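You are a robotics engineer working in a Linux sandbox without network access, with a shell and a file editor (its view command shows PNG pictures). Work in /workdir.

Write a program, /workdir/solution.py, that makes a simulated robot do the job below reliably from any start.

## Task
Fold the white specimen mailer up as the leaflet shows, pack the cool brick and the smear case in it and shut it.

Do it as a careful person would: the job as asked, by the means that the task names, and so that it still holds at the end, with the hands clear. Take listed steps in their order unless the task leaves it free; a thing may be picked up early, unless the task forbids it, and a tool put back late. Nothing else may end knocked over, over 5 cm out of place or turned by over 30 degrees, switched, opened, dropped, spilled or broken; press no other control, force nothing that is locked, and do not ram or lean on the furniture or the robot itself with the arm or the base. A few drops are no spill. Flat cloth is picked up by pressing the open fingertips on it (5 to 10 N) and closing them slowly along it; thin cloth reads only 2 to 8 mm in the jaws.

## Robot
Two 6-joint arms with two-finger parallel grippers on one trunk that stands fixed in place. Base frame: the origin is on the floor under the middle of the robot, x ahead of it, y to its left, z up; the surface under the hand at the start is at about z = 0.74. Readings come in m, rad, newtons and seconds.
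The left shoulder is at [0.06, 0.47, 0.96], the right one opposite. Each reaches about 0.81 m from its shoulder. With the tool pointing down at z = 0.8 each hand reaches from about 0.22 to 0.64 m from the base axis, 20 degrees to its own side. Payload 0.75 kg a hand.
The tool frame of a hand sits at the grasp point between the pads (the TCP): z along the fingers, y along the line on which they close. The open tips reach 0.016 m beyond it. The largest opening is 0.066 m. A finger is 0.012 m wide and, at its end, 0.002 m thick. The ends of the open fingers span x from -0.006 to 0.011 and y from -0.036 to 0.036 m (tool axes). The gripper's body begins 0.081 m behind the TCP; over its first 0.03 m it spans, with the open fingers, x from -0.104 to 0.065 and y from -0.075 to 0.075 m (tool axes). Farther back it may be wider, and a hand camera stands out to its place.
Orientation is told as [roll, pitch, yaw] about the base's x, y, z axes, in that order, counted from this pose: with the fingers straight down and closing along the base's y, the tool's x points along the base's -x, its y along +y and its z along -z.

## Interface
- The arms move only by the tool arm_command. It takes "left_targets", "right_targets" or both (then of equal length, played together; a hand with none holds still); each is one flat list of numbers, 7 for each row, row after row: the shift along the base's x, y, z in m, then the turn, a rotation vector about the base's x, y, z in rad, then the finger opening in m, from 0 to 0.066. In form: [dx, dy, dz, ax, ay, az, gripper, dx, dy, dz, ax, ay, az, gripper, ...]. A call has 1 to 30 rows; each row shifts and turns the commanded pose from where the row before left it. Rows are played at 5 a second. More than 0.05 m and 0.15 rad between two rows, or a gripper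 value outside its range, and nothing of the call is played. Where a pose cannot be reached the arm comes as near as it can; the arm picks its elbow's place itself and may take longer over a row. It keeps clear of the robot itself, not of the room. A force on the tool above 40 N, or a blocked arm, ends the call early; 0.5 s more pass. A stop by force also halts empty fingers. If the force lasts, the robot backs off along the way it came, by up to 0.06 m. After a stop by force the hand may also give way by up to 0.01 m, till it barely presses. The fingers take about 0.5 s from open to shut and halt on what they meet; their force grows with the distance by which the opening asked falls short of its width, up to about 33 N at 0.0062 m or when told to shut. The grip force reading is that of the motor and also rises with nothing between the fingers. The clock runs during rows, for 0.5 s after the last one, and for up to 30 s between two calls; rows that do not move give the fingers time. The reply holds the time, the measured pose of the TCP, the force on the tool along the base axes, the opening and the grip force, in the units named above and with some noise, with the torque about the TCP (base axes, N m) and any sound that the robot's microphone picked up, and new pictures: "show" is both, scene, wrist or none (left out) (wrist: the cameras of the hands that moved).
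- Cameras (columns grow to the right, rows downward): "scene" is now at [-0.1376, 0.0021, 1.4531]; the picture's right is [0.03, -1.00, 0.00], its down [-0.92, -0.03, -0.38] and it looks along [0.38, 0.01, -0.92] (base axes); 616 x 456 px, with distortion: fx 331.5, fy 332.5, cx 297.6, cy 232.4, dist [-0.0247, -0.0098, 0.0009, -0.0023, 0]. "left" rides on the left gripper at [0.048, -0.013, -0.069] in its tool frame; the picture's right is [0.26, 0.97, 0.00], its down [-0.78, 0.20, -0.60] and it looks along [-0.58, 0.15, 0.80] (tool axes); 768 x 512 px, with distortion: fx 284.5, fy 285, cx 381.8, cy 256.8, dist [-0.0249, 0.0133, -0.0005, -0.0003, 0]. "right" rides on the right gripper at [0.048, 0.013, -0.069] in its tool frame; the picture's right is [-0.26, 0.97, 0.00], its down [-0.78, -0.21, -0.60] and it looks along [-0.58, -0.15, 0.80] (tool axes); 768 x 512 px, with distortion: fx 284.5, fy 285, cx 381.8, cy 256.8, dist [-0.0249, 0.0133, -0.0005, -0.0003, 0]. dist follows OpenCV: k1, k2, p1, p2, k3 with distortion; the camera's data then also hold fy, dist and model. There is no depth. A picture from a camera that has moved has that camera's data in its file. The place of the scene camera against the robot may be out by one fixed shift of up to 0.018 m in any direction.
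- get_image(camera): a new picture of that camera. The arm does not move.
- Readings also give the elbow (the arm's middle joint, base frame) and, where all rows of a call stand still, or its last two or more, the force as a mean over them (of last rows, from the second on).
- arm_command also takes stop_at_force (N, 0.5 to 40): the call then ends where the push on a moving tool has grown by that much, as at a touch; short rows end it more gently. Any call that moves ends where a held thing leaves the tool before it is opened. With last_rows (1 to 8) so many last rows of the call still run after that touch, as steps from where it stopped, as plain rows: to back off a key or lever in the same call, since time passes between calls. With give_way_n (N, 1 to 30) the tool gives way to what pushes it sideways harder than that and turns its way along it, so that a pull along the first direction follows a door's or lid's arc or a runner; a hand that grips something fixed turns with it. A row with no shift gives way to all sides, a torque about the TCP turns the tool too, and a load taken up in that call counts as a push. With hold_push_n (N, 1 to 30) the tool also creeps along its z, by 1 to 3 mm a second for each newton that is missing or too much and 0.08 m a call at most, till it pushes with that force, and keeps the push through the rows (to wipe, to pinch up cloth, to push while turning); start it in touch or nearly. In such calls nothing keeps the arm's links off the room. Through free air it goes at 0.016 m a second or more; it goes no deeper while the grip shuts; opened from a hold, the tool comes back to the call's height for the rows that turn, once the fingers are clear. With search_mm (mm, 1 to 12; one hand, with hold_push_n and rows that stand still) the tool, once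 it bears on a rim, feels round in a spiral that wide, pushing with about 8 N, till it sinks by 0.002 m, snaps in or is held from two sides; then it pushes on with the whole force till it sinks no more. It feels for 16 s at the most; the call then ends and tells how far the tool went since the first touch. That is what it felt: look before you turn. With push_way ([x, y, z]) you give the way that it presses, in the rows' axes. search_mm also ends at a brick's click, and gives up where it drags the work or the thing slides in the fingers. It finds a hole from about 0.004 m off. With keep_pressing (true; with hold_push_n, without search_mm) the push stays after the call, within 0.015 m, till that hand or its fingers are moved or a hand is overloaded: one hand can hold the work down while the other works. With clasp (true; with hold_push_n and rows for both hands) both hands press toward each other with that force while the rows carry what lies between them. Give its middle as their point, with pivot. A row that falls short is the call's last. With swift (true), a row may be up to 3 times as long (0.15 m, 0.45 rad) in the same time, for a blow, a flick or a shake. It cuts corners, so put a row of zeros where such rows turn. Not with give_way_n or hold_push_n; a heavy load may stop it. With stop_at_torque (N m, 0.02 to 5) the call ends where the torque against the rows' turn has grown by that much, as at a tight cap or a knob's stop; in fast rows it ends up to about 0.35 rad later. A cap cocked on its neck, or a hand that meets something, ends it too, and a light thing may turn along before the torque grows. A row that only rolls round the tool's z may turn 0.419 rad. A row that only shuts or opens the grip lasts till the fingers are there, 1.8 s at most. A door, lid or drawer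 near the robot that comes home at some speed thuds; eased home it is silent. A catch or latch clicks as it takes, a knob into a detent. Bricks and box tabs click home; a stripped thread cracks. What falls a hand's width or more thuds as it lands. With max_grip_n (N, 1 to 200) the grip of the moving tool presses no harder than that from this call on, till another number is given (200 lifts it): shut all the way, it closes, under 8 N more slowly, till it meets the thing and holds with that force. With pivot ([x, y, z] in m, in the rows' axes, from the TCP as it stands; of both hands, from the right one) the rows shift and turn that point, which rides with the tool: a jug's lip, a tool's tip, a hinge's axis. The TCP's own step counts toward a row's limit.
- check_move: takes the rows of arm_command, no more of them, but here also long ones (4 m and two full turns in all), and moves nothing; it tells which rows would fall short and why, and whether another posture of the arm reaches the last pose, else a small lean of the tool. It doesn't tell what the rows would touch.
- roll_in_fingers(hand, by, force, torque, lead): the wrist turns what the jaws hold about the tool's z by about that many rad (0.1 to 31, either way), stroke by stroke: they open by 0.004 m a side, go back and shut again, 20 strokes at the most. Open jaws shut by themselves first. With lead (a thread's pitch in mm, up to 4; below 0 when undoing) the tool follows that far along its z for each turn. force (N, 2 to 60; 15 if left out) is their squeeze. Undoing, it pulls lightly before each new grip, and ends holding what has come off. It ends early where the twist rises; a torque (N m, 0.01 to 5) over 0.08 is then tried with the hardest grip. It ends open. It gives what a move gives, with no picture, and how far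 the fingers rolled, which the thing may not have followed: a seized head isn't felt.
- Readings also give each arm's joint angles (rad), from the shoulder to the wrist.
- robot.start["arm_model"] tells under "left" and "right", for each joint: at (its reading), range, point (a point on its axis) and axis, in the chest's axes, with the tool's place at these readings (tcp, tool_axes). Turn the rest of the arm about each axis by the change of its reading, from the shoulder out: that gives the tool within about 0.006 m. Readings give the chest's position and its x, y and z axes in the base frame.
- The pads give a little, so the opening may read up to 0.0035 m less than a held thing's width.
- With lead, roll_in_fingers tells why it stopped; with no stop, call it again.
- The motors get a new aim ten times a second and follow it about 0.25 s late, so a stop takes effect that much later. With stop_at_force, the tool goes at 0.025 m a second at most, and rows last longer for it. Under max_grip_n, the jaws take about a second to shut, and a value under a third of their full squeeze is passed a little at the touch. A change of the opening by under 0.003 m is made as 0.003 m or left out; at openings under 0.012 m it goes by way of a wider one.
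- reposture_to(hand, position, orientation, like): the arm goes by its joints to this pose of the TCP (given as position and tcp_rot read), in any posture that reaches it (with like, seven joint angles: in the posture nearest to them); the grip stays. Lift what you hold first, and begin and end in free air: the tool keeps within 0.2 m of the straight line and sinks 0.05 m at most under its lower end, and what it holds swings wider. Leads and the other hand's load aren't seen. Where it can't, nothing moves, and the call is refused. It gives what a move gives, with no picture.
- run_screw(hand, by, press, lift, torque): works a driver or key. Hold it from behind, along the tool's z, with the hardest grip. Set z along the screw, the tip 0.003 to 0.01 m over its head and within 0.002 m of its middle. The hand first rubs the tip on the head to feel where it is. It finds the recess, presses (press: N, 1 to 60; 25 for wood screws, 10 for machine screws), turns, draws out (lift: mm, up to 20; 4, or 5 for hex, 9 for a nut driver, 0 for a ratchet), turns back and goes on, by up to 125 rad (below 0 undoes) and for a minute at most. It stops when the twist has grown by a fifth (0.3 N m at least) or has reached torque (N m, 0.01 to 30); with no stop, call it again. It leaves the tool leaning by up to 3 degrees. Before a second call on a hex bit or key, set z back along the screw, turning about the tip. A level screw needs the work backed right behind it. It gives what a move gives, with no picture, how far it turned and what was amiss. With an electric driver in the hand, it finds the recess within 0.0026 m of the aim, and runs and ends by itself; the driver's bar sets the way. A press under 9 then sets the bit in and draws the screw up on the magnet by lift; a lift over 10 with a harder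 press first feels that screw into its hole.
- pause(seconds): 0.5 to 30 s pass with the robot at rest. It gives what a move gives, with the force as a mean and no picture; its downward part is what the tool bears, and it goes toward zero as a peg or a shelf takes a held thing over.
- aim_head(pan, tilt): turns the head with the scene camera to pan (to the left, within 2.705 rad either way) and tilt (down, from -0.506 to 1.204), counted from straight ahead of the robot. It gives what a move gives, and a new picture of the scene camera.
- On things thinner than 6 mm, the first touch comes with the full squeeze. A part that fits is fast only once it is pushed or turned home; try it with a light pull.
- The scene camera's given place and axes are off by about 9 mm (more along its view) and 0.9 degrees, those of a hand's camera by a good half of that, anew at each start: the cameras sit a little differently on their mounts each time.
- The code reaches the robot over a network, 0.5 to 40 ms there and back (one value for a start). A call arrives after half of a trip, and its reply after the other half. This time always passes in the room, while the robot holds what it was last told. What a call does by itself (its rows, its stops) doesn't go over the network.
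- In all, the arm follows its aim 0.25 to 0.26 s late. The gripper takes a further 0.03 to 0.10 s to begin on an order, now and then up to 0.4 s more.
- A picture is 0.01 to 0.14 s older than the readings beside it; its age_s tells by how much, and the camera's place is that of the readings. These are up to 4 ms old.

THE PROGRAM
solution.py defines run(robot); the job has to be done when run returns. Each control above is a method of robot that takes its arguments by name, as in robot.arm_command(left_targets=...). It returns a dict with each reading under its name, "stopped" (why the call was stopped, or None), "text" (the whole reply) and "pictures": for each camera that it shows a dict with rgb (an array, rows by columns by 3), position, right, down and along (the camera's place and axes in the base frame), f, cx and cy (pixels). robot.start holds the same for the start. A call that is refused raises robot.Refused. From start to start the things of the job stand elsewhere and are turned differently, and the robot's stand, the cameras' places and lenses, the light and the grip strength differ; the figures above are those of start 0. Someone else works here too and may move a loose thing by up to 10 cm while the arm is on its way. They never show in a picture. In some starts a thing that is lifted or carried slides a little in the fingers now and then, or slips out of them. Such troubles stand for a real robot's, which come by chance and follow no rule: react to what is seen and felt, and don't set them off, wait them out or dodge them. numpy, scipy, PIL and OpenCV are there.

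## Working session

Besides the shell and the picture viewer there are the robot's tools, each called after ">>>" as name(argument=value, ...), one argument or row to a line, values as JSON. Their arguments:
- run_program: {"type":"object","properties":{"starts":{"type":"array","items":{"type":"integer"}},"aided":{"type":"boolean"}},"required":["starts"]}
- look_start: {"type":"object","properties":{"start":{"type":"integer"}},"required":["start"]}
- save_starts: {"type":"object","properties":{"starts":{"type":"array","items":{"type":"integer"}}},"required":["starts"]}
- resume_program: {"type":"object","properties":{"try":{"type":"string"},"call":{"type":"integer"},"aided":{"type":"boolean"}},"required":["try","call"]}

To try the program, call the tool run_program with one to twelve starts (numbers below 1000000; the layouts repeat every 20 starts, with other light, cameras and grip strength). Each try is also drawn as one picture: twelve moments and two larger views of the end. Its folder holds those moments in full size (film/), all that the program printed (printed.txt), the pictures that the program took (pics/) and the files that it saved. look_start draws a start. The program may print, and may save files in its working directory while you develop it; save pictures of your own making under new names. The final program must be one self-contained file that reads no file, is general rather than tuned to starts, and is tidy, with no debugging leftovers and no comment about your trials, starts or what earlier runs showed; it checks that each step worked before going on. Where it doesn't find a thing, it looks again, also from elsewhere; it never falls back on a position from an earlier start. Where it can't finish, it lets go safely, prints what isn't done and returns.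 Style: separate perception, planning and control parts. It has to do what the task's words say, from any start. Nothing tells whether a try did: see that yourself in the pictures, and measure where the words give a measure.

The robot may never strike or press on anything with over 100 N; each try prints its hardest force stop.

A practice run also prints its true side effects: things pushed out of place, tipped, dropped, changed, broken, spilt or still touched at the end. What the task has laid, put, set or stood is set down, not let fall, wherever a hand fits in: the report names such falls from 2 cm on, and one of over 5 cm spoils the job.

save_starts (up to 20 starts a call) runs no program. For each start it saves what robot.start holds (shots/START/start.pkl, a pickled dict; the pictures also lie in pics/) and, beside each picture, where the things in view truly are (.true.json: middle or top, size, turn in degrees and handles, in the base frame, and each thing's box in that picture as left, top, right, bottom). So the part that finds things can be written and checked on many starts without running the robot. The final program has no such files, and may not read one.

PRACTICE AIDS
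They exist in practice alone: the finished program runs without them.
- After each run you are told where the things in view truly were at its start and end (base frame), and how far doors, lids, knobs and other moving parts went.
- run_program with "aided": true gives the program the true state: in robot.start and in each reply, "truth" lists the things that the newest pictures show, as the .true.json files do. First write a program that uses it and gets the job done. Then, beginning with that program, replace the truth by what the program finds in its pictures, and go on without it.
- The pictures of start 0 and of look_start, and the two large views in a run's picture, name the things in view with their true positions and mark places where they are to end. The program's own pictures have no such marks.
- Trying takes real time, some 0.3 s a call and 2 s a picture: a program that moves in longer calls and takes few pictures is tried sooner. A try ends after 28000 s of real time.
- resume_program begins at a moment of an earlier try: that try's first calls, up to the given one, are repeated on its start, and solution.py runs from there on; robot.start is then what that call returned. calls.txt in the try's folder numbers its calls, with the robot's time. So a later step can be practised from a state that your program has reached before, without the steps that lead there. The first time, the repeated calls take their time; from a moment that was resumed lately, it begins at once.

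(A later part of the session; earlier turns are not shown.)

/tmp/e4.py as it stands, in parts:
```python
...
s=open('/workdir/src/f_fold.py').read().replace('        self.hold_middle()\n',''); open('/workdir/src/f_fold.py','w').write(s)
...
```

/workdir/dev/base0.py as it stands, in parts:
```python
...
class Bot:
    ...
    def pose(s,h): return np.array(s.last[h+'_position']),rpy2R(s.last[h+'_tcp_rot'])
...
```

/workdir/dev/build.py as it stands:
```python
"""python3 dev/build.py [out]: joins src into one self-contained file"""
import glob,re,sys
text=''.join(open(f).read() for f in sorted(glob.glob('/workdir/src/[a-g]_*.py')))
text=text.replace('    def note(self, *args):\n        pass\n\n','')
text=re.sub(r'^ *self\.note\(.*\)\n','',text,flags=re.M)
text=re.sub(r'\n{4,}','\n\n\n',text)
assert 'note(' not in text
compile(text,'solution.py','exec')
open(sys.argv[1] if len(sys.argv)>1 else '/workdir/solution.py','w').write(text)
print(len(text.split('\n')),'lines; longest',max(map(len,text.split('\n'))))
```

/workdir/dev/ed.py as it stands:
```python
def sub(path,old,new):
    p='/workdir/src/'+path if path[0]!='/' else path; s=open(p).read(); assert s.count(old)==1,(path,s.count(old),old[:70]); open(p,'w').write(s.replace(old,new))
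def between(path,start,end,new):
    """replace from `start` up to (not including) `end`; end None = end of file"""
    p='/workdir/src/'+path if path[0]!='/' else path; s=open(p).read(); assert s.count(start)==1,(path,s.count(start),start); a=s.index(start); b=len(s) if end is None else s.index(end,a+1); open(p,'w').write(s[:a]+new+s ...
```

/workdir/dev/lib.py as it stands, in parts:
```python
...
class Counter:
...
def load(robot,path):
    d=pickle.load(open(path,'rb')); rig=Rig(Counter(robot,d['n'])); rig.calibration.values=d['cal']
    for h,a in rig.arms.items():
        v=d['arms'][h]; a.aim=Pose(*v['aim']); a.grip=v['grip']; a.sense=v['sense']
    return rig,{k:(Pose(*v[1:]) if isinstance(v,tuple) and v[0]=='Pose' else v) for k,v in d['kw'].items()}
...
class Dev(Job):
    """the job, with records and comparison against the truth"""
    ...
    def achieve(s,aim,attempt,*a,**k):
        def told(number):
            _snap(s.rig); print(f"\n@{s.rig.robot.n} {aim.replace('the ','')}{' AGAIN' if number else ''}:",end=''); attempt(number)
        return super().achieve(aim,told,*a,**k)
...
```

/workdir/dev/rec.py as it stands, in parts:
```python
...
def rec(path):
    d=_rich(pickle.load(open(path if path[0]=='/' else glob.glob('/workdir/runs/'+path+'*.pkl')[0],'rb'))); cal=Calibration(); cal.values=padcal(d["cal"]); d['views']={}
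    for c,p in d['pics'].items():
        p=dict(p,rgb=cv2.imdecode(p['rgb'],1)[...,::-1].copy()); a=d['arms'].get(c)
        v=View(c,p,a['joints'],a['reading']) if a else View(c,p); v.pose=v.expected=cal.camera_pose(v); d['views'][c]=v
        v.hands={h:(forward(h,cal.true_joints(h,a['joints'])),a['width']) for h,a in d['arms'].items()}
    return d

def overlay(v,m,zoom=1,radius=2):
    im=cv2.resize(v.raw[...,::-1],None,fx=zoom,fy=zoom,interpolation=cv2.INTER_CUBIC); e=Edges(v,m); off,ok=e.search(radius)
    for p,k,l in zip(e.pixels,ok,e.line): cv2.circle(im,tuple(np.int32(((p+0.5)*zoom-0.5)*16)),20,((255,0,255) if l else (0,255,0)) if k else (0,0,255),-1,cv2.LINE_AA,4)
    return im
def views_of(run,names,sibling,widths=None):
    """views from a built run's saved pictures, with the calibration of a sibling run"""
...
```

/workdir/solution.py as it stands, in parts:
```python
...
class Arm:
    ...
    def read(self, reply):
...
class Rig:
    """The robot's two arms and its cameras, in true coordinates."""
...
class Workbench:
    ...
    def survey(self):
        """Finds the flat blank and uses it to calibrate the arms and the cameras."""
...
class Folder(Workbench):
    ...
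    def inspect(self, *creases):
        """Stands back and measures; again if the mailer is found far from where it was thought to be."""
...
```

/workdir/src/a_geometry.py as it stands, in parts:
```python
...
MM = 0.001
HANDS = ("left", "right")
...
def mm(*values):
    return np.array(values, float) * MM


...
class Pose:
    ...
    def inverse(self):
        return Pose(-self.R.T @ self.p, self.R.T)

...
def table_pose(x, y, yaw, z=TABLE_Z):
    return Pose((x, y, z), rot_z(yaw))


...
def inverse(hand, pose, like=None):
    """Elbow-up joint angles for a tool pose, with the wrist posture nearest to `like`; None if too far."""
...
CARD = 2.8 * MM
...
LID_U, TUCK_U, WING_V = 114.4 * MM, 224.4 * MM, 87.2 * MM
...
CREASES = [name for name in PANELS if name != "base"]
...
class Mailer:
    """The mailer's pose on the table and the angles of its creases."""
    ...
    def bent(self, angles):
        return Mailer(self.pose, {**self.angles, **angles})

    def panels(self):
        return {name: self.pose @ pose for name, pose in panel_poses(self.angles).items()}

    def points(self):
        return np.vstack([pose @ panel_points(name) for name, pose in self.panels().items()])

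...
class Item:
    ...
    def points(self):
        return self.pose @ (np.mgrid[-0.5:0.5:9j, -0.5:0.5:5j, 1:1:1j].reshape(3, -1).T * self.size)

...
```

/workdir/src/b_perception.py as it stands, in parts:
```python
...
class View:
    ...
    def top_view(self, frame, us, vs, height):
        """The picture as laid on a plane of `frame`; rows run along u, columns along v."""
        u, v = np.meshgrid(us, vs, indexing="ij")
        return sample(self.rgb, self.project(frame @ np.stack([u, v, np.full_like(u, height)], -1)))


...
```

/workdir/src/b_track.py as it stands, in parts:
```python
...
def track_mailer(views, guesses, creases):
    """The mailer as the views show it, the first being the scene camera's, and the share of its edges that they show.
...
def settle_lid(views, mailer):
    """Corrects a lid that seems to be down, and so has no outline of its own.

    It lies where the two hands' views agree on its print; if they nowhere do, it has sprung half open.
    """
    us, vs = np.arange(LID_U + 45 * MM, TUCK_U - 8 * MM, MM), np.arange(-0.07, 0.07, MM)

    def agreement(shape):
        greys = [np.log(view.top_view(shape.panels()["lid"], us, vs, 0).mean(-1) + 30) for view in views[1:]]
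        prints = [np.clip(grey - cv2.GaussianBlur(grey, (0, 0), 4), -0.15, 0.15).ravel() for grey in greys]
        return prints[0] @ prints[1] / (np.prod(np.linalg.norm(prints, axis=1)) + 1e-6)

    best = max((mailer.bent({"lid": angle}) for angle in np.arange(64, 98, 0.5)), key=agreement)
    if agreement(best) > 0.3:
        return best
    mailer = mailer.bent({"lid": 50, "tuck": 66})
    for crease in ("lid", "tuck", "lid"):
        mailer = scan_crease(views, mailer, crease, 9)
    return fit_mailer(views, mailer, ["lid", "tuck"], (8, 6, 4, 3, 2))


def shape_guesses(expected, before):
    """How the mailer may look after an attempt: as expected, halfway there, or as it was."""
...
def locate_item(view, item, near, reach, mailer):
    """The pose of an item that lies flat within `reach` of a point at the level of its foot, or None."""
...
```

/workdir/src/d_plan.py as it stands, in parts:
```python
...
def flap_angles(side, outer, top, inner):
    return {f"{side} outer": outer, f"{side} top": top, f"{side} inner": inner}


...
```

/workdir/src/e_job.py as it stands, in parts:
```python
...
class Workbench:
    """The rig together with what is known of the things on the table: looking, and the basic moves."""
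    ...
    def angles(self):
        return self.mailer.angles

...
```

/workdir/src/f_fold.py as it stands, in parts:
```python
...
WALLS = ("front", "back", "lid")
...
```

```bash
cd /workdir; cat src/c_control.py | sed -n '1,240p'
```

```text
# ======================================================================================
# Control
# ======================================================================================

MOVING_JOINTS = [0, 1, 3, 4, 5, 6]
MOST_ROWS = 30


class Arm:
    """One soft arm: where it is, what it was last told, and how far its joints trail their command."""

    SAG = np.array([0, 2.6, 2.0, 0, 3.0, 0]) * 1e-3            # rad for each N m of weight
    DRAG = np.array([2.5, 3.2, 4.0, 2.6, 3.6, 3.2]) * 1e-3     # rad, against the joint's motion
    STIFFNESS = np.array([60.0, 260, 210, 30, 60, 10])         # N m for each rad
    GIVE = 0.2                                                 # share of the strain that the joints really move
    DRAG_BY_LOAD = np.array([0, 1.4, 1.05, 0, 0, 0]) * 1e-3

    def __init__(self, hand, reply):
        self.hand = hand
        self.read(reply)
        self.aim = self.reading
        self.grip = OPEN
        self.sense = np.zeros(6)
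        self.restart()

    def read(self, reply):
        def value(name):
            return np.array(reply[f"{self.hand}_{name}"], float)

        self.reading = Pose(value("position"), Rotation.from_euler("xyz", value("tcp_rot")).as_matrix() @ FINGERS_DOWN)
        coarse = value("joint angles")[MOVING_JOINTS]
        off = forward(self.hand, coarse)
        error = np.r_[(self.reading.p - off.p) / 0.1e-3, vec_rot(self.reading.R @ off.R.T) / 0.5e-3]
        slopes = jacobian(self.hand, coarse) / np.array([0.1e-3] * 3 + [0.5e-3] * 3)[:, None]
        self.joints = coarse + np.linalg.solve(slopes.T @ slopes + np.eye(6) / 1.5e-3 ** 2, slopes.T @ error)
        self.width, self.force = float(value("width")), value("contact_force")

    def lead(self, q, sense):
        """How far the command must be ahead of joint angles q that are moving in that sense."""
        load = weight_torques(self.hand, q)
        return -self.SAG * load + (self.DRAG + self.DRAG_BY_LOAD * np.abs(load)) * sense

    def softness(self):
        """How far the fingertips sink for each newton of a downward push that nothing bears."""
        return (jacobian(self.hand, self.joints, TIP)[2] ** 2 / self.STIFFNESS).sum()

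    def commands(self, joint_path, pushes):
        """The aims that make the joints follow the path while the fingertips push with the given forces."""
        aims = []
        self.travel = np.zeros(6)
        self.holding &= np.allclose(joint_path[-1], self.goal, atol=1e-4)
        for q, push in zip(joint_path, pushes):
            strain = jacobian(self.hand, q, TIP)[:3].T @ push / self.STIFFNESS
            moved = q + self.GIVE * strain - self.turning_point
            going = (np.abs(moved) > 1.2e-3) | (moved * self.sense > 0)
            sense = np.where(going, np.sign(moved), self.sense)
            self.travel = np.where(sense == self.sense, self.travel, 0) + np.abs(moved) * going
            self.turning_point, self.sense = self.turning_point + moved * going, sense
            aims.append(forward(self.hand, q + self.lead(q, self.sense) + strain))
            self.goal, self.push = q, np.array(push, float)
        return aims

    def restart(self):
        """Plans the next move from where the arm is, not from where it was sent."""
        self.goal, self.turning_point, self.push, self.holding = self.joints, self.joints, np.zeros(3), False

    def halt(self):
        """After a stop the command is the pose then measured, under which the arm has since sagged."""
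        load = weight_torques(self.hand, self.joints)
        sagged = np.maximum(self.SAG * np.abs(load) - 0.5 * (self.DRAG + self.DRAG_BY_LOAD * np.abs(load)), 0)
        self.aim = forward(self.hand, self.joints - np.sign(load) * sagged)

    def learn(self):
        """After a move through free air, corrects the record of the command by where the arm came to rest."""
        told = inverse(self.hand, self.aim, self.joints)
        implied = self.joints + self.lead(self.joints, self.sense)
        if told is None or abs(self.joints[4]) < 0.15:
            self.aim = self.aim.toward(forward(self.hand, implied), 0.5)
        else:
            missed = implied - told
            trust = np.where((self.travel > 6e-3) | (np.abs(missed) > 0.012), 0.85, 0.4)
            self.aim = forward(self.hand, told + trust * missed)
        self.restart()


class Rig:
    """The robot's two arms and its cameras, in true coordinates."""

    def __init__(self, robot):
        self.robot = robot
        self.reply = robot.start
        self.calibration = Calibration()
        self.arms = {hand: Arm(hand, robot.start) for hand in HANDS}
        self.sounds = []

    def take(self, reply):
        self.reply = reply
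        for heard in re.findall(r"heard: (.*)", reply["text"]):
            self.sounds += heard.split(", ")
        for arm in self.arms.values():
            arm.read(reply)

    def joints(self, hand):
        return self.calibration.true_joints(hand, self.arms[hand].joints)

    def tool(self, hand):
        return forward(hand, self.joints(hand))

    def goal(self, hand):
        return forward(hand, self.calibration.true_joints(hand, self.arms[hand].goal))

    def look(self, camera):
        picture = self.robot.get_image(camera=camera)["pictures"][camera]
        arm = self.arms.get(camera)
        view = View(camera, picture, arm.joints, arm.reading) if arm else View(camera, picture)
        view.pose = view.expected = self.calibration.camera_pose(view)
        view.hands = {hand: (self.tool(hand), self.arms[hand].width) for hand in HANDS}
        return view

    def solve_path(self, hand, poses):
        path, q = [], self.joints(hand)
        for pose in poses:
            q = inverse(hand, pose, q)
            if q is None or joint_margin(self.calibration.read_joints(hand, q)) < 0.02:
                raise Setback(f"the {hand} hand cannot reach {np.round(pose.p, 3)}")
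            path.append(q)
        return path

    def play(self, joint_paths, grips=None, free=True, pushes=None, **options):
        """Plays paths of true joint angles, one entry a row; `grips` holds an opening or one for each row."""
        count = max(len(path) for path in joint_paths.values())
        rows = {}
        for hand, path in joint_paths.items():
            arm = self.arms[hand]
            path = [self.calibration.read_joints(hand, q) for q in path]
            grip = np.atleast_1d((grips or {}).get(hand, arm.grip))
            aims = arm.commands(path, np.broadcast_to((pushes or {}).get(hand, np.zeros(3)), (len(path), 3)))
            rows[hand] = [(aims[min(k, len(aims) - 1)], grip[min(k, len(grip) - 1)]) for k in range(count)]
        self.run_rows(rows, options)
        if free:
            for hand in joint_paths:
                self.arms[hand].learn()

    def run_rows(self, rows, options):
        """Sends rows of (aim, opening), going on after stops that mean no harm."""
        stops = 0
        while len(next(iter(rows.values()))):
            rows = self.within_limits(rows)
            count = len(next(iter(rows.values())))
            resting = {hand: [(arm.aim, arm.grip)] * count for hand, arm in self.arms.items() if hand not in rows}
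            before = {hand: arm.reading for hand, arm in self.arms.items()}
            played = MOST_ROWS
            trouble = self.send({hand: part[:played] for hand, part in rows.items()}, options)
            if trouble:
                stop = re.search(r"row (\d+) \((left|right) hand\)", trouble)
                stops += 1 if "held thing left" in trouble else 4
                if stop is None or stops > 12 or not self.harmless(trouble, stop.group(2), before):
                    for arm in self.arms.values():
                        arm.restart()
                    raise Setback(trouble.split(";")[0])
                played, rows = int(stop.group(1)) - 1, {**rows, **resting}
            rows = {hand: part[played:] for hand, part in rows.items()}

    def harmless(self, trouble, hand, before):
        """Whether a stop came of card slipping between the jaws, or of a jolt to a hand that only holds the work down."""
        arm = self.arms[hand]
        jolt = "force on the tool" in trouble and arm.holding and arm.reading.near(before[hand], 4 * MM, 0.03)
        return jolt or "held thing left" in trouble

    def within_limits(self, rows):
        """Splits rows that are too long for the robot."""
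        split = {hand: [] for hand in rows}
        before = {hand: self.arms[hand].aim for hand in rows}
        for step in zip(*rows.values()):
            step = dict(zip(rows, step))
            parts = max(int(np.max(np.divide(before[hand].gap(aim), (0.048, 0.145)))) + 1
                        for hand, (aim, _) in step.items())
            for hand, (aim, grip) in step.items():
                split[hand] += [(before[hand].toward(aim, (k + 1) / parts), grip) for k in range(parts)]
                before[hand] = aim
        return split

    def send(self, rows, options):
        """Sends one call's rows, and gives the reason if they were not played as asked."""
        targets, last = {}, {}
        for hand, part in rows.items():
            flat, before = [], self.arms[hand].aim
            for aim, grip in part:
                flat += [*(aim.p - before.p), *vec_rot(aim.R @ before.R.T), np.clip(grip, 0, OPEN)]
                before = aim
            targets[f"{hand}_targets"], last[hand] = [float(x) for x in flat], (before, float(flat[-1]))
        try:
            self.take(self.robot.arm_command(show="none", **targets, **options))
        except self.robot.Refused as refusal:
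            return f"a move was refused: {refusal}"
        for hand in rows:
            self.arms[hand].aim, self.arms[hand].grip = last[hand]
        short = [hand for hand in rows if f"{hand} hand out of reach" in self.reply["text"]]
        for hand in HANDS if self.reply["stopped"] else short:
            self.arms[hand].halt()
        return self.reply["stopped"] or (f"the {short[0]} hand fell short" if short else None)

    def follow(self, paths, grips=None, step=4 * MM, free=False, pushes=None, **options):
        """Leads the hands in straight lines through their lists of poses, in step with each other.

        `grips` and `pushes` hold one value for a hand, or one for each of its poses.
        """
        count = max(len(path) for path in paths.values())

        def padded(values):
            return list(values) + [values[-1]] * (count - len(values))

        knots = {hand: [(self.goal(hand), self.arms[hand].grip, self.arms[hand].push)] + list(zip(
            padded(path), padded(np.atleast_1d((grips or {}).get(hand, self.arms[hand].grip))),
            padded(np.reshape((pushes or {}).get(hand, np.zeros(3)), (-1, 3))))) for hand, path in paths.items()}
        dense = {hand: [] for hand in paths}
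        for k in range(count):
            parts = max(int(np.max(np.divide(own[k][0].gap(own[k + 1][0]), (step, min(0.13, 9 * step))))) + 1
                        for own in knots.values())
            for hand, own in knots.items():
                (pose, grip, push), (next_pose, next_grip, next_push) = own[k:k + 2]
                dense[hand] += [(pose.toward(next_pose, s), grip + s * (next_grip - grip), push + s * (next_push - push))
                                for s in np.arange(1, parts + 1) / parts]
        self.play({hand: self.solve_path(hand, [row[0] for row in rows]) for hand, rows in dense.items()},
                  {hand: [row[1] for row in rows] for hand, rows in dense.items()}, free,
                  {hand: [row[2] for row in rows] for hand, rows in dense.items()}, **options)

    def swing(self, hand, joint_path, openings):
        """Swings a hand through free air along a path of joint angles, easing into its end."""
        tail = [joint_path[-2] + share * (joint_path[-1] - joint_path[-2]) for share in (0.7, 1.0)]
        self.play({hand: joint_path[1:-1] + tail}, {hand: openings})

    def grip(self, openings, rows=3, **options):
        self.run_rows({hand: [(self.arms[hand].aim, width)] * rows for hand, width in openings.items()}, options)
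```

```bash
cd /workdir; cat > dev/cal.py <<'E'
exec(open('/workdir/dev/lib.py').read())
def run(robot):
    d=Dev(Rig(Counter(robot)))
    d.achieve("find the mailer", lambda _: d.survey(), lambda _: d.mailer is not None)
    d.inspect()
E
cp dev/cal.py solution.py; grep -n -i "stop" runs/142_start725/calls.txt runs/142_start726/calls.txt | head; ls runs/142_start725; tail -12 runs/142_start731/calls.txt;  ls runs/142_start725/pics/*.png | xargs -n1 basename | awk -F_ '$1>420 && $1<540' | tr '\n' ' '
```

```text
calls.txt
film
film.png
pics
printed.txt
solution.py
52 80.5 s get_image
53 82.7 s arm_command
54 82.7 s get_image
55 82.8 s get_image
56 86.3 s arm_command
57 86.3 s get_image
58 88.4 s arm_command
59 90.3 s arm_command
60 92.6 s arm_command
61 94.8 s arm_command
62 95.5 s arm_command
63 97.6 s arm_command
430_scene.png 431_left.png 432_right.png 434_scene.png 448_scene.png 449_left.png 450_right.png 452_scene.png 477_scene.png 478_left.png 479_right.png 481_scene.png 490_scene.png 491_left.png 492_right.png 494_left.png 501_scene.png 502_left.png 503_right.png 505_left.png 507_left.png 512_scene.png 513_right.png 515_scene.png 521_left.png 523_scene.png 524_left.png 525_right.png 527_right.png 532_scene.png 533_left.png 535_scene.png 
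```

>>> run_program(
  starts=[724],
  aided=true,
)

```text
start 724: the program ran to its end; ended at 84 s after 56 calls; force stops 0; side effects: none; picture: runs/144_start724/film.png
truly, at the start (base frame, m): white specimen mailer middle [0.327, 0.024, 0.741], turned -105.0 degrees; cool brick middle [0.434, 0.419, 0.748], turned -84.0 degrees; white specimen mailer inside top [0.33, 0.023, 0.743], turned -105.0 degrees; smear case middle [0.369, -0.388, 0.748], turned 101.0 degrees; white specimen mailer left outer wall middle [0.361, 0.147, 0.741], turned to -0.0 degrees (shut 90.0, open 0.0); white specimen mailer left wall top middle [0.369, 0.178, 0.741], turned to 0.0 degrees (shut 90.0, open 0.0); white specimen mailer left front ear middle [0.277, 0.162, 0.741], turned to -0.0 degrees (shut 90.0, open 0.0); white specimen mailer right outer wall middle [0.293, -0.099, 0.741], turned to -0.0 degrees (shut 90.0, open 0.0); white specimen mailer right back ear middle [0.376, -0.114, 0.741], turned to 0.0 degrees (shut 90.0, open 0.0); white specimen mailer right wall top middle [0.284, -0.13, 0.741], turned to 0.0 degrees (shut 90.0, open 0.0); white specimen mailer left inner wall middle [0.378, 0.209, 0.741], turned to 0.0 degrees (shut 90.0, open 0.0); white specimen mailer right inner wall middle [0.275, -0.16, 0.741], turned to 0.0 degrees (shut 90.0, open 0.0); white specimen mailer left back ear middle [0.44, 0.117, 0.741], turned to 0.0 degrees (shut 90.0, open 0.0); white specimen mailer front wall middle [0.244, 0.047, 0.741], turned to 0.0 degrees (shut 90.0, open 0.0); white specimen mailer right front ear middle [0.213, -0.069, 0.741], turned to -0.0 degrees (shut 90.0, open 0.0); white specimen mailer right lid wing middle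 [0.462, -0.126, 0.741], turned to 0.0 degrees (shut 90.0, open 0.0)
truly, at the end (base frame, m): white specimen mailer middle [0.327, 0.024, 0.741], turned -105.0 degrees; cool brick middle [0.434, 0.419, 0.748], turned -84.0 degrees; white specimen mailer inside top [0.33, 0.023, 0.743], turned -105.0 degrees; smear case middle [0.369, -0.388, 0.748], turned 101.0 degrees; white specimen mailer left front ear middle [0.277, 0.162, 0.741], turned to -0.0 degrees (shut 90.0, open 0.0); white specimen mailer right front ear middle [0.213, -0.069, 0.741], turned to -0.0 degrees (shut 90.0, open 0.0); white specimen mailer left wall top middle [0.369, 0.178, 0.741], turned to 0.0 degrees (shut 90.0, open 0.0); white specimen mailer right wall top middle [0.284, -0.13, 0.741], turned to 0.0 degrees (shut 90.0, open 0.0); white specimen mailer left outer wall middle [0.361, 0.147, 0.741], turned to -0.0 degrees (shut 90.0, open 0.0); white specimen mailer right outer wall middle [0.293, -0.099, 0.741], turned to -0.0 degrees (shut 90.0, open 0.0); white specimen mailer left inner wall middle [0.378, 0.209, 0.741], turned to 0.0 degrees (shut 90.0, open 0.0); white specimen mailer right inner wall middle [0.275, -0.16, 0.741], turned to 0.0 degrees (shut 90.0, open 0.0); white specimen mailer front wall middle [0.244, 0.047, 0.741], turned to 0.0 degrees (shut 90.0, open 0.0); white specimen mailer left back ear middle [0.44, 0.117, 0.741], turned to 0.0 degrees (shut 90.0, open 0.0); white specimen mailer right back ear middle [0.376, -0.114, 0.741], turned to 0.0 degrees (shut 90.0, open 0.0); white specimen mailer back wall middle [0.409, 0.001, 0.741], turned to -0.0 degrees (shut 90.0, open 0.0)
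truly, parts that move: white specimen mailer left outer wall turns from 90 (shut) to 0 (open) degrees: -0 at the start, -0 to -0 on the way, -0 at the end; white specimen mailer left wall top turns from 90 (shut) to 0 (open) degrees: 0 at the start, 0 to 0 on the way, 0 at the end; white specimen mailer left front ear turns from 90 (shut) to 0 (open) degrees: -0 at the start, -0 to -0 on the way, -0 at the end; white specimen mailer right outer wall turns from 90 (shut) to 0 (open) degrees: -0 at the start, -0 to -0 on the way, -0 at the end; white specimen mailer right back ear turns from 90 (shut) to 0 (open) degrees: 0 at the start, 0 to 0 on the way, 0 at the end; white specimen mailer right wall top turns from 90 (shut) to 0 (open) degrees: 0 at the start, 0 to 0 on the way, 0 at the end; white specimen mailer left inner wall turns from 90 (shut) to 0 (open) degrees: 0 at the start, 0 to 0 on the way, 0 at the end; white specimen mailer right inner wall turns from 90 (shut) to 0 (open) degrees: 0 at the start, 0 to 0 on the way, 0 at the end

@0 find mailer: 15 strains max 0.7 #56 326 27 -15°;
```

```bash
cd /workdir; python3 dev/build.py; cat > /tmp/q2.py <<'E'
exec(open('/workdir/dev/rec.py').read())
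A={**dict.fromkeys(CREASES,90.0),'tuck':88,'back':89}
for h in HANDS: A.update(flap_angles(h,90,88,92))
before=dict(A,lid=-30,tuck=63)
ims=[]
m=Mailer(table_pose(0.395,-0.010,0),A)
for n in (642,660,681,705):
    V=views_of('142_start724',[f'{n}_scene',f'{n+1}_left',f'{n+2}_right'],'144_start724')
    m=m.bent({'lid':90,'tuck':88,'back':89})
    m,c=track_mailer(V,shape_guesses(m,before),(*WALLS,'tuck'))
    print(n,round(c,2),m.pose.p*1000,{k:round(m.angles[k],1) for k in (*WALLS,'tuck')})
    us, vs = np.arange(LID_U + 45 * MM, TUCK_U - 8 * MM, MM), np.arange(-0.07, 0.07, MM)
    def agreement(shape):
        greys = [np.log(view.top_view(shape.panels()["lid"], us, vs, 0).mean(-1) + 30) for view in V[1:]]
        prints = [np.clip(grey - cv2.GaussianBlur(grey, (0, 0), 4), -0.15, 0.15).ravel() for grey in greys]
        return prints[0] @ prints[1] / (np.prod(np.linalg.norm(prints, axis=1)) + 1e-6)
    print(np.array([agreement(m.bent({'lid':a})) for a in np.arange(70,98,1)]))
    m=settle_lid(V,m); before=dict(m.angles); print('  ->',m.angles['lid'],m.angles['back'])
    ims.append(np.hstack([overlay(v,m)[::-1,::-1][212:,150:650] for v in V[1:]]))
cv2.imwrite('/tmp/a.png',np.vstack(ims))
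E
python3 /tmp/q2.py; awk 'NR>=590' runs/142_start724/calls.txt | awk '{printf "%s:%s%s ", $1,$2,($4=="get_image"?"i":$4=="pause"?"p":"")}'
```

```text
2463 lines; longest 131
642 0.91 [394.16  -5.18 740.  ] {'front': np.float64(90.0), 'back': np.float64(90.9), 'lid': np.float64(92.7), 'tuck': np.float64(84.4)}
[0.11 0.14 0.14 0.12 0.12 0.15 0.2  0.22 0.22 0.39 0.36 0.24 0.28 0.23 0.31 0.28 0.28 0.33 0.36 0.44 0.46 0.46 0.42 0.37 0.35 0.32 0.25 0.21]
  -> 79.5 90.88796646525647
660 0.85 [394.33  -5.96 740.  ] {'front': np.float64(90.1), 'back': np.float64(90.3), 'lid': np.float64(45.5), 'tuck': np.float64(83.2)}
[0.03 0.06 0.09 0.08 0.06 0.07 0.12 0.15 0.2  0.18 0.36 0.22 0.2  0.18 0.19 0.25 0.22 0.26 0.28 0.34 0.43 0.45 0.46 0.43 0.41 0.39 0.35 0.3 ]
  -> 92.0 90.25109112306478
681 0.85 [394.74  -6.35 740.  ] {'front': np.float64(90.1), 'back': np.float64(90.6), 'lid': np.float64(45.1), 'tuck': np.float64(82.6)}
[0.04 0.06 0.09 0.07 0.04 0.06 0.14 0.15 0.18 0.22 0.37 0.17 0.22 0.15 0.21 0.23 0.22 0.28 0.3  0.37 0.42 0.45 0.45 0.42 0.4  0.39 0.33 0.3 ]
  -> 91.5 90.63806544329046
705 0.91 [395.46  -7.46 740.  ] {'front': np.float64(89.9), 'back': np.float64(90.9), 'lid': np.float64(92.7), 'tuck': np.float64(84.4)}
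[0.1  0.12 0.13 0.1  0.09 0.12 0.19 0.2  0.21 0.31 0.36 0.2  0.24 0.19 0.26 0.25 0.25 0.3  0.32 0.42 0.46 0.49 0.47 0.42 0.41 0.37 0.31 0.28]
  -> 91.0 90.9201272907775
590:1405.4 591:1408.5 592:1409.4 593:1410.3 594:1411.2 595:1412.1 596:1413.7 597:1414.5 598:1415.7 599:1419.2p 600:1420.9 601:1423.8 602:1426.9 603:1426.9i 604:1426.9i 605:1427.0i 606:1438.3 607:1438.3i 608:1439.5 609:1441.0 610:1444.5 611:1446.8 612:1449.8 613:1450.7 614:1452.2 615:1453.2 616:1454.3 617:1457.8p 618:1459.5 619:1462.4 620:1465.5 621:1465.5i 622:1465.5i 623:1465.5i 624:1472.6 625:1472.6i 626:1474.0 627:1475.5 628:1478.8 629:1481.1 630:1482.7 631:1488.8 632:1489.7 633:1493.6 634:1496.9 635:1498.4 636:1499.3 637:1500.4 638:1503.9p 639:1505.6 640:1508.6 641:1511.7 642:1511.7i 643:1511.7i 644:1511.7i 645:1518.8 646:1518.8i 647:1519.9 648:1521.6 649:1525.0 650:1527.3 651:1528.8 652:1535.0 653:1536.0 654:1536.9 655:1537.8 656:1538.7 657:1542.6 658:1545.7 659:1547.3 660:1548.2 661:1549.3 662:1552.8p 663:1554.5 664:1557.4 665:1560.5 666:1560.5i 667:1560.5i 668:1560.6i 669:1567.0 670:1569.5 
```

```bash
cd /workdir; grep -n "def top_view" -A10 src/b_perception.py; cat > /tmp/q3.py <<'E'
exec(open('/workdir/dev/rec.py').read())
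from multiprocessing import Pool
cv2.setNumThreads(1)
us, vs = np.arange(LID_U + 5 * MM, TUCK_U - 8 * MM, MM), np.arange(-0.07, 0.07, MM)
AS=np.arange(64,98,0.5)
def stack(V,m): return np.array([[np.log(view.top_view(m.bent({'lid':a}).panels()["lid"], us, vs, 0).mean(-1) + 30) for view in V] for a in AS],np.float32)
def one(f):
    if isinstance(f,int):
        n=f; A={**dict.fromkeys(CREASES,90.0),'tuck':88,'back':89}
        for h in HANDS: A.update(flap_angles(h,90,88,92))
        m=Mailer(table_pose(0.395,-0.010,0),A); before=dict(A,lid=-30,tuck=63) if n==642 else dict(A,lid=80)
        V=views_of('142_start724',[f'{n}_scene',f'{n+1}_left',f'{n+2}_right'],'144_start724'); t=80.3
    else:
        d=rec(f); V=[d['views'][c] for c in ('scene','left','right')]; m=Mailer(d['prior']['pose'],d['prior']['angles']); before=d.get('before',m.angles); t=d['A'].get('lid',np.nan)
    m,c=track_mailer(V,shape_guesses(m,before),(*WALLS,'tuck'))
    return str(f)[-24:],t,m.angles['lid'],m.angles['back'],stack(V,m)
fs=[642,660,681,705]
for f in sorted(glob.glob('/workdir/runs/*/m_*.pkl')):
    if int(f[-7:-4])<300 : continue
    d=pickle.load(open(f,'rb'))
    if d['prior'] and d['prior']['angles'].get('lid',0)>35 and len(d['pics'])==3: fs.append(f)
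print(len(fs))
with Pool(8) as p: R=p.map(one,fs)
pickle.dump(R,open('/tmp/lids.pkl','wb'))
E
time OMP_NUM_THREADS=1 OPENBLAS_NUM_THREADS=1 python3 /tmp/q3.py
cat > /tmp/q4.py <<'E'
import pickle,numpy as np,cv2
R=pickle.load(open('/tmp/lids.pkl','rb')); AS=np.arange(64,98,0.5)
def old(g): g=g[40:]; return np.clip(g-cv2.GaussianBlur(g,(0,0),4),-.15,.15).ravel()
def mk(r0,su):
    def f(g):
        g=g[r0:]; return np.clip(cv2.GaussianBlur(g,(0,0),0.5,sigmaY=su)-cv2.GaussianBlur(g,(0,0),4,sigmaY=su),-.15,.15).ravel()
    return f
for name,t,l,b,S in R:
    out=[]
    for f in (old,mk(40,1),mk(40,2),mk(0,1.5)):
        a=np.array([(lambda p,q:p@q/np.linalg.norm(p)/np.linalg.norm(q))(f(s[1]),f(s[2])) for s in S]); k=a.argmax()
        out.append(f"{AS[k]:.1f} {a[k]:.2f}/{a[abs(AS-AS[k])>3].max():.2f}")
    print(name[-22:-4],f'{t:.0f} {l:.0f}',*out,sep=' | ')
E
python3 /tmp/q4.py
```

```text
65:    def top_view(self, frame, us, vs, height):
66-        """The picture as laid on a plane of `frame`; rows run along u, columns along v."""
67-        u, v = np.meshgrid(us, vs, indexing="ij")
68-        return sample(self.rgb, self.project(frame @ np.stack([u, v, np.full_like(u, height)], -1)))
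69-
70-
71-def sample(image, pixels):
72-    grid = np.clip(pixels, -50, 5000).astype(np.float32)
73-    return cv2.remap(image, grid[..., 0], grid[..., 1], cv2.INTER_LINEAR, borderMode=cv2.BORDER_CONSTANT)
74-
75-
67
 | 80 93 | 79.5 0.48/0.46 | 79.5 0.36/0.08 | 79.5 0.37/0.09 | 79.5 0.52/0.04
 | 80 80 | 92.0 0.49/0.40 | 80.0 0.30/0.04 | 80.0 0.31/0.04 | 80.0 0.46/0.03
 | 80 93 | 92.0 0.48/0.39 | 80.0 0.29/0.06 | 79.5 0.29/0.08 | 80.0 0.46/0.03
 | 80 93 | 92.0 0.49/0.43 | 79.5 0.34/0.06 | 79.5 0.34/0.06 | 79.5 0.50/0.04
s/070_start1/m_439 | 91 85 | 91.0 0.86/0.45 | 90.5 0.76/0.16 | 90.5 0.78/0.19 | 90.5 0.83/0.07
s/071_start3/m_654 | 49 89 | 69.5 0.04/0.04 | 97.5 0.03/0.02 | 97.5 0.03/0.03 | 97.5 0.03/0.02
s/074_start3/m_667 | 50 47 | 95.5 0.02/0.01 | 96.0 0.02/0.02 | 86.0 0.02/0.02 | 86.0 0.02/0.02
s/076_start3/m_657 | 91 91 | 90.5 0.89/0.45 | 90.5 0.80/0.14 | 90.5 0.81/0.17 | 90.5 0.82/0.11
/079_start16/m_912 | 91 91 | 90.5 0.91/0.46 | 90.5 0.87/0.14 | 90.5 0.89/0.16 | 90.5 0.87/0.04
s/082_start0/m_606 | 91 91 | 90.5 0.93/0.46 | 90.5 0.91/0.15 | 90.5 0.93/0.18 | 90.5 0.83/0.05
s/082_start4/m_620 | 91 37 | 97.5 0.11/0.05 | 97.5 0.17/0.07 | 97.5 0.18/0.08 | 97.5 0.10/0.05
s/082_start4/m_623 | 91 37 | 96.0 0.11/0.04 | 96.0 0.18/0.07 | 96.0 0.19/0.07 | 96.0 0.11/0.06
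s/082_start4/m_626 | 91 11 | 93.5 0.04/0.04 | 93.0 0.07/0.04 | 93.0 0.07/0.06 | 93.0 0.06/0.02
s/082_start7/m_649 | 91 90 | 90.5 0.88/0.45 | 90.5 0.83/0.11 | 90.5 0.84/0.13 | 90.5 0.86/0.07
s/083_start4/m_633 | 91 91 | 90.5 0.86/0.43 | 90.5 0.76/0.17 | 90.5 0.78/0.19 | 90.5 0.82/0.03
s/086_start1/m_645 | 91 91 | 90.5 0.91/0.45 | 90.5 0.86/0.15 | 90.5 0.88/0.16 | 90.5 0.87/0.05
/086_start10/m_640 | 91 92 | 90.5 0.92/0.48 | 90.5 0.89/0.16 | 90.5 0.91/0.18 | 90.5 0.83/0.07
/086_start13/m_631 | 91 92 | 90.5 0.93/0.46 | 90.5 0.90/0.14 | 90.5 0.92/0.16 | 90.5 0.87/0.07
/086_start15/m_677 | 91 91 | 90.5 0.91/0.48 | 90.5 0.85/0.15 | 90.5 0.87/0.17 | 90.5 0.82/0.05
s/086_start8/m_753 | 91 91 | 90.5 0.88/0.45 | 90.5 0.82/0.07 | 90.5 0.82/0.09 | 90.5 0.82/0.14
/087_start11/m_646 | 91 91 | 90.5 0.77/0.44 | 90.5 0.65/0.11 | 90.5 0.65/0.12 | 90.5 0.76/0.09
/087_start14/m_565 | 91 91 | 90.5 0.90/0.46 | 90.5 0.83/0.15 | 90.5 0.84/0.17 | 90.5 0.83/0.07
s/087_start2/m_629 | 91 91 | 90.0 0.87/0.47 | 90.0 0.80/0.17 | 90.0 0.82/0.19 | 90.0 0.78/0.19
s/087_start5/m_584 | 91 91 | 90.5 0.91/0.48 | 90.5 0.87/0.16 | 90.5 0.89/0.19 | 90.5 0.84/0.17
s/087_start6/m_599 | 91 91 | 90.5 0.91/0.44 | 90.5 0.86/0.11 | 90.5 0.87/0.13 | 90.5 0.86/0.06
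s/087_start9/m_567 | 91 91 | 90.5 0.89/0.45 | 90.5 0.82/0.13 | 90.5 0.83/0.15 | 90.5 0.85/0.07
094_start201/m_652 | 91 91 | 90.5 0.89/0.46 | 90.5 0.84/0.11 | 90.5 0.86/0.12 | 90.5 0.85/0.10
094_start207/m_672 | 91 91 | 90.5 0.90/0.46 | 90.5 0.83/0.14 | 90.5 0.84/0.16 | 90.5 0.86/0.05
094_start208/m_655 | 91 91 | 90.5 0.89/0.46 | 90.5 0.84/0.12 | 90.5 0.85/0.13 | 90.5 0.85/0.04
094_start210/m_629 | 91 91 | 90.5 0.83/0.43 | 90.5 0.74/0.12 | 90.5 0.75/0.13 | 90.5 0.81/0.09
094_start212/m_614 | 91 91 | 90.0 0.90/0.47 | 90.0 0.84/0.14 | 90.0 0.85/0.17 | 90.0 0.82/0.20
094_start213/m_647 | 91 91 | 90.5 0.80/0.43 | 90.5 0.72/0.13 | 90.5 0.73/0.16 | 90.5 0.78/0.15
094_start215/m_635 | 91 92 | 90.5 0.84/0.44 | 90.5 0.78/0.12 | 90.5 0.80/0.14 | 90.5 0.82/0.10
094_start216/m_604 | 91 91 | 90.5 0.74/0.37 | 90.5 0.71/0.10 | 90.5 0.71/0.13 | 90.5 0.71/0.09
108_start212/m_643 | 84 84 | 83.5 0.84/0.43 | 83.5 0.72/0.14 | 83.5 0.75/0.15 | 84.0 0.76/0.06
108_start212/m_661 | 85 84 | 83.5 0.88/0.45 | 83.5 0.83/0.15 | 83.5 0.85/0.17 | 83.5 0.80/0.05
108_start212/m_678 | 85 84 | 83.5 0.89/0.50 | 83.5 0.85/0.13 | 83.5 0.88/0.15 | 83.5 0.80/0.06
118_start410/m_647 | nan 90 | 90.0 0.89/0.47 | 90.0 0.80/0.13 | 90.0 0.81/0.14 | 90.0 0.81/0.25
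118_start411/m_624 | nan 91 | 90.5 0.90/0.48 | 90.5 0.82/0.12 | 90.5 0.84/0.14 | 90.5 0.82/0.10
118_start412/m_588 | nan 91 | 90.0 0.89/0.47 | 90.0 0.80/0.11 | 90.0 0.81/0.13 | 90.5 0.81/0.06
118_start413/m_657 | nan 91 | 90.5 0.88/0.44 | 90.5 0.80/0.13 | 90.5 0.81/0.15 | 90.5 0.84/0.05
118_start414/m_626 | nan 91 | 90.0 0.87/0.46 | 90.0 0.79/0.17 | 90.0 0.81/0.19 | 90.5 0.81/0.04
118_start415/m_622 | nan 91 | 90.5 0.90/0.43 | 90.5 0.84/0.10 | 90.5 0.86/0.12 | 90.5 0.86/0.06
118_start416/m_620 | nan 91 | 90.5 0.72/0.39 | 90.5 0.65/0.11 | 90.5 0.66/0.13 | 90.5 0.66/0.05
118_start417/m_645 | nan 91 | 90.0 0.68/0.38 | 90.0 0.56/0.10 | 90.0 0.56/0.12 | 90.5 0.70/0.05
118_start418/m_596 | nan 92 | 90.5 0.91/0.46 | 90.5 0.87/0.12 | 90.5 0.89/0.15 | 90.5 0.85/0.08
118_start419/m_612 | nan 91 | 90.5 0.90/0.47 | 90.5 0.85/0.11 | 90.5 0.87/0.14 | 90.5 0.81/0.17
118_start422/m_605 | nan 91 | 90.5 0.91/0.43 | 90.5 0.86/0.12 | 90.5 0.87/0.15 | 90.5 0.87/0.05
118_start428/m_622 | nan 91 | 90.5 0.91/0.46 | 90.5 0.88/0.15 | 90.5 0.90/0.17 | 90.5 0.88/0.04
125_start428/m_639 | nan 91 | 83.0 0.86/0.46 | 83.0 0.75/0.15 | 83.0 0.76/0.17 | 83.0 0.79/0.05
125_start428/m_659 | nan 91 | 90.5 0.92/0.46 | 90.5 0.88/0.14 | 90.5 0.90/0.17 | 90.5 0.87/0.11
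126_start428/m_648 | nan 91 | 90.5 0.92/0.47 | 90.5 0.88/0.13 | 90.5 0.90/0.15 | 90.5 0.88/0.04
132_start513/m_654 | 91 91 | 90.0 0.83/0.45 | 90.0 0.74/0.18 | 90.0 0.74/0.21 | 90.0 0.79/0.21
132_start514/m_574 | 92 91 | 90.5 0.81/0.44 | 91.0 0.73/0.10 | 91.0 0.74/0.11 | 91.0 0.61/0.10
132_start515/m_616 | 91 90 | 90.5 0.76/0.43 | 90.5 0.61/0.10 | 90.5 0.62/0.12 | 90.5 0.73/0.18
140_start600/m_625 | 91 92 | 90.5 0.88/0.48 | 90.5 0.81/0.12 | 90.5 0.83/0.14 | 90.5 0.84/0.04
140_start601/m_618 | 91 91 | 90.5 0.72/0.41 | 90.5 0.62/0.07 | 90.5 0.62/0.07 | 90.5 0.72/0.13
140_start602/m_607 | 91 91 | 90.5 0.88/0.45 | 90.5 0.76/0.13 | 90.5 0.76/0.15 | 90.5 0.81/0.16
140_start603/m_648 | 91 92 | 90.5 0.90/0.47 | 90.5 0.84/0.10 | 90.5 0.86/0.12 | 90.5 0.86/0.09
140_start604/m_603 | 91 84 | 90.5 0.86/0.43 | 90.5 0.76/0.10 | 90.5 0.78/0.11 | 90.5 0.80/0.14
140_start605/m_669 | 91 91 | 90.5 0.92/0.50 | 90.5 0.87/0.08 | 90.5 0.88/0.09 | 90.5 0.83/0.17
140_start606/m_612 | 91 91 | 90.5 0.90/0.46 | 90.5 0.85/0.13 | 90.5 0.87/0.16 | 90.5 0.83/0.11
140_start607/m_631 | 91 91 | 90.5 0.87/0.38 | 90.5 0.79/0.12 | 90.5 0.79/0.15 | 90.5 0.82/0.07
140_start608/m_640 | 91 91 | 90.5 0.85/0.42 | 90.5 0.75/0.11 | 90.5 0.75/0.14 | 90.5 0.81/0.14
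140_start609/m_620 | 91 91 | 90.5 0.74/0.41 | 90.5 0.66/0.10 | 90.5 0.66/0.12 | 90.5 0.67/0.07
140_start610/m_625 | 91 91 | 90.5 0.66/0.33 | 90.5 0.62/0.08 | 90.5 0.62/0.10 | 90.5 0.65/0.12
140_start611/m_625 | 91 91 | 90.0 0.87/0.46 | 90.0 0.79/0.16 | 90.0 0.81/0.18 | 90.5 0.80/0.06
real	2m59.980s
user	5m46.645s
sys	0m2.950s
```

```bash
cd /workdir; python3 - <<'E'
exec(open('dev/ed.py').read())
sub('src/b_track.py','''    It lies where the two hands' views agree on its print; if they nowhere do, it has sprung half open.
    """
    us, vs = np.arange(LID_U + 45 * MM,''','''    It lies where the two hands' views agree on its print; if they nowhere do, it has sprung half open.
    Lines that run from side to side agree at any height, so they are filtered out.
    """
    us, vs = np.arange(LID_U + 5 * MM,''')
sub('src/b_track.py','''        prints = [np.clip(grey - cv2.GaussianBlur(grey, (0, 0), 4), -0.15, 0.15).ravel() for grey in greys]
''','''        blurs = [[cv2.GaussianBlur(grey, (0, 0), across, sigmaY=1.5) for across in (0.5, 4)] for grey in greys]
        prints = [np.clip(fine - coarse, -0.15, 0.15).ravel() for fine, coarse in blurs]
''')
sub('src/b_track.py','if agreement(best) > 0.3:','if agreement(best) > 0.25:')
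E
cat > /tmp/q5.py <<'E'
exec(open('/workdir/dev/rec.py').read())
from multiprocessing import Pool
cv2.setNumThreads(1)
items=Workbench(None).items
def one(f):
    if isinstance(f,int):
        n=f; A={**dict.fromkeys(CREASES,90.0),'tuck':63,'lid':-30}
        for h in HANDS: A.update(flap_angles(h,90,88,92))
        m=Mailer(table_pose(0.395,-0.010,0),A)
        V=views_of('142_start724',[f'{n}_scene',f'{n+1}_left',f'{n+2}_right'],'144_start724'); T=[np.array([5,-40]),np.array([-1,42])]
    else:
        d=rec(f); V=[d['views'][c] for c in ('scene','left','right')]; m=Mailer(d['prior']['pose'],d['prior']['angles'])
        T=[(d['B'].inverse()@np.array(d['O'][i.name]['centre'])*1000)[:2] for i in items]
    m,c=track_mailer(V,[m],('lid',))
    out=[]
    for it,t,lev in zip(items,T,(CARD,CARD+0.016)):
        for v in V:
            v.pose=v.expected
            it.pose=locate_item(v,it,m.pose@np.array([0,0,lev]),0.06,m)
            if it.pose is None: out.append('none'); continue
            e=(m.pose.inverse()@it.pose.p*1000)[:2]-t; cl=(mm(54,89)-np.abs(m.pose.inverse()@it.points())[:,:2].max(0))*1000
            out.append(f"{e[0]:3.0f},{e[1]:3.0f} [{cl[0]:2.0f} {cl[1]:2.0f}]")
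        out.append('|')
    return str(f)[-22:-4]+' '+' '.join(out)
fs=[564,591,612]
for f in sorted(glob.glob('/workdir/runs/1[34]*/m_*.pkl')+glob.glob('/workdir/runs/094*/m_*.pkl')):
    if int(f[-7:-4])<300 : continue
    d=pickle.load(open(f,'rb'))
    if 'left wing' in d['creases'] and 'cool brick' in d['O']: fs.append(f)
with Pool(8) as p: print(*p.map(one,fs),sep='\n')
E
time OMP_NUM_THREADS=1 OPENBLAS_NUM_THREADS=1 python3 /tmp/q5.py; sed -n 262,300p src/a_geometry.py
```

```text
  -5,-13 [26 -15]  -0,-29 [22 -31]  -2,  1 [20 -3] | -19,  1 [ 2 -0]  -4,  2 [25  1]  -4,  0 [24  3] |
  -4,-12 [27 -13]  -1,-25 [24 -26]  -1,  0 [23 -2] | -14,  5 [ 6 -4]  -4,  6 [25 -3]  -4,  2 [25  1] |
  -4,-10 [27 -11]   0,-24 [21 -26]  -0,  0 [22 -1] | -13,  5 [ 8 -4]  -3,  6 [26 -2]  -4,  1 [25  2] |
094_start201/m_624 none -12, 40 [-1 -4] -14,-33 [-5 -4] |  -1, -2 [31 40]  -1, -1 [31 41]  -1, -2 [31 40] |
094_start207/m_649 none -21,  6 [-3 32] -14,-30 [-2 -2] |  -1, -0 [30 45]   0, -1 [29 45]   0, -1 [30 45] |
094_start208/m_626 -19,  1 [ 7 36] none -17,-14 [-6 20] |  -0, -0 [29 39]   0, -1 [31 41]   2,  1 [28 38] |
094_start210/m_602 none -20, 10 [-8 26]  -2,-36 [21 -1] |  -2,  1 [31 43]  -1,  1 [32 43]  -0, -2 [31 45] |
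094_start212/m_585 none -20,  9 [-8 28] -14,-33 [-6 -4] |  -2, -1 [28 44]   1, -1 [30 44]  -1, -3 [29 42] |
094_start213/m_622 -20,  0 [ 7 37] none -18,-16 [-8 15] |  -0,  1 [30 41]   1,  1 [31 42]   0, -1 [30 43] |
094_start215/m_612 none -19, 12 [-7 23] -11,-35 [-3 -4] |   1, -0 [34 46]   1, -1 [34 46]   0, -2 [33 46] |
094_start216/m_576 none -20, 12 [-9 20] -17,-14 [-11 19] |  -1,  1 [33 42]   0,  1 [33 42]   0,  2 [33 41] |
132_start513/m_622 none  -3, 37 [17 -1] -11,-38 [-4 -5] |  -2,  1 [30 44]   0, -0 [32 46]  -0, -2 [29 45] |
132_start514/m_544 none -19,  5 [-3 33] -12,-33 [-6 -4] |   0, -1 [32 46]   1,  0 [31 46]   1,  0 [31 46] |
132_start515/m_592 none -13, 35 [-3 -1] -12,-39 [-5 -8] |  -1, -1 [30 45]   0,  1 [34 46]  -0, -0 [34 47] |
140_start600/m_601 none -18,  6 [-6 31] -13,-33 [-7 -4] | -29,  1 [ 2 47]   0, -0 [31 45]  -1, -2 [31 44] |
140_start601/m_590 none -18,  9 [-4 25] -18,-15 [-9 17] |  -1, -1 [33 46]  -0,  1 [32 46]   1, -1 [31 46] |
140_start602/m_582 none -18,  9 [-6 27]  -4,-35 [17 -3] | -22, -1 [ 4 43]   0,  1 [32 45]  -1, -1 [33 47] |
140_start603/m_620 none -19,  8 [-6 28] -12,-35 [-4 -5] |  -3, -0 [29 46]   1, -1 [33 47]   0, -2 [32 46] |
140_start604/m_575 none -17,  6 [-7 28] -14,-30 [-2  2] |  -2,  1 [32 44]  -0,  1 [33 44]  -0,  0 [33 45] |
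140_start605/m_640 none -18, 24 [-8 11]  -3,-37 [18 -4] |  -6, -0 [25 45]  -0, -0 [33 46]  -0, -3 [33 44] |
140_start606/m_586 -20,  2 [ 7 37] -24,  3 [-2 36] -16,-14 [-6 15] | -21,  1 [ 5 38]   1, -0 [30 44]   1,  2 [29 41] |
140_start607/m_607 -20,  1 [ 8 36] -23,  5 [-4 33]  -2,-34 [18 -2] | -18,  4 [ 8 37]  -0, -1 [30 44]  -2, -1 [32 45] |
140_start608/m_610 -18,  1 [ 8 38] -24,  1 [ 2 38] -17,-11 [-8 21] |  -1, -0 [30 41]  -0,  0 [32 42]   0, -2 [31 44] |
140_start609/m_592 none -18,  8 [-6 29] -13,-32 [-5 -4] |  -1, -1 [30 44]  -0, -0 [31 45]  -0, -1 [33 45] |
140_start610/m_596 -22,  1 [ 8 37] none  -3,-36 [20 -4] |  -1, -0 [32 43]  -1,  2 [34 41]   1,  1 [32 42] |
140_start611/m_601 none -18,  9 [-6 27] -15,-32 [-4 -2] |  -1, -3 [32 43]   1,  0 [34 46]   0, -2 [33 44] |


def blank_panels():
    def both_sides(half):
        return half + [(u, -v) for u, v in half[::-1]]

    def both_ends(half):
        return half + [(-u, v) for u, v in half[::-1]]

    ear = [(59.5, 94.8), (59.5, 144.3), (63.5, 148.2), (96.7, 148.2), (110.8, 123.1), (112.6, 94.8)]
    wing = [(117.2, 87.2), (118.8, 96), (122.6, 104), (129, 112), (137.8, 120), (149.6, 128.4),
            (163.7, 136.6), (200.9, 136.6), (218.4, 87.2)]
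    panels = {
        "base": Panel(None, (0, 0), (1, 0), both_sides([(-56.5, 98.2), (56.5, 98.2)])),
        "front": Panel("base", (-BASE_U, 0), (0, 1), both_sides(
            [(-104.2, 3), (-107.5, 8.3), (-114.7, 11), (-114.7, 96.3), (-56.5, 96.3)])),
        "back": Panel("base", (BASE_U, 0), (0, -1), both_sides([(56.5, 96.3), (114.4, 96.3)])),
        "lid": Panel("back", (LID_U, 0), (0, -1), both_sides([(114.4, 88.3), (224.4, 88.3)])),
        "tuck": Panel("lid", (TUCK_U, 0), (0, -1), both_sides(
            [(224.4, 82.7), (255, 82.7), (263.5, 81), (270.5, 76.3), (275.2, 69.3), (276.9, 61)])),
    }
    for side, s in SIDE.items():
        def add(name, parent, v, outline):
            panels[f"{side} {name}"] = Panel(parent, (0, s * v), (s, 0), [(a, s * b) for a, b in outline])

        add("front ear", "front", EAR_V, [(-u, v) for u, v in ear])
        add("back ear", "back", EAR_V, ear)
        add("wing", "lid", WING_V, wing)
        add("outer", "base", BASE_V, both_ends([(58, 98.2), (58, 156.4)]))
        add("top", f"{side} outer", TOP_V, both_ends([(54, 156.4), (54, 163.1)]))
        add("inner", f"{side} top", INNER_V, both_ends([(54, 163.1), (50.8, 220.4)]))
    return panels


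PANELS = blank_panels()
CREASES = [name for name in PANELS if name != "base"]


def panel_poses(angles):Traceback (most recent call last):
  File "<stdin>", line 2, in <module>
  File "<string>", line 2, in sub
FileNotFoundError: [Errno 2] No such file or directory: '/workdir/src/src/b_track.py'

real	0m26.139s
user	0m51.046s
sys	0m0.344s
```

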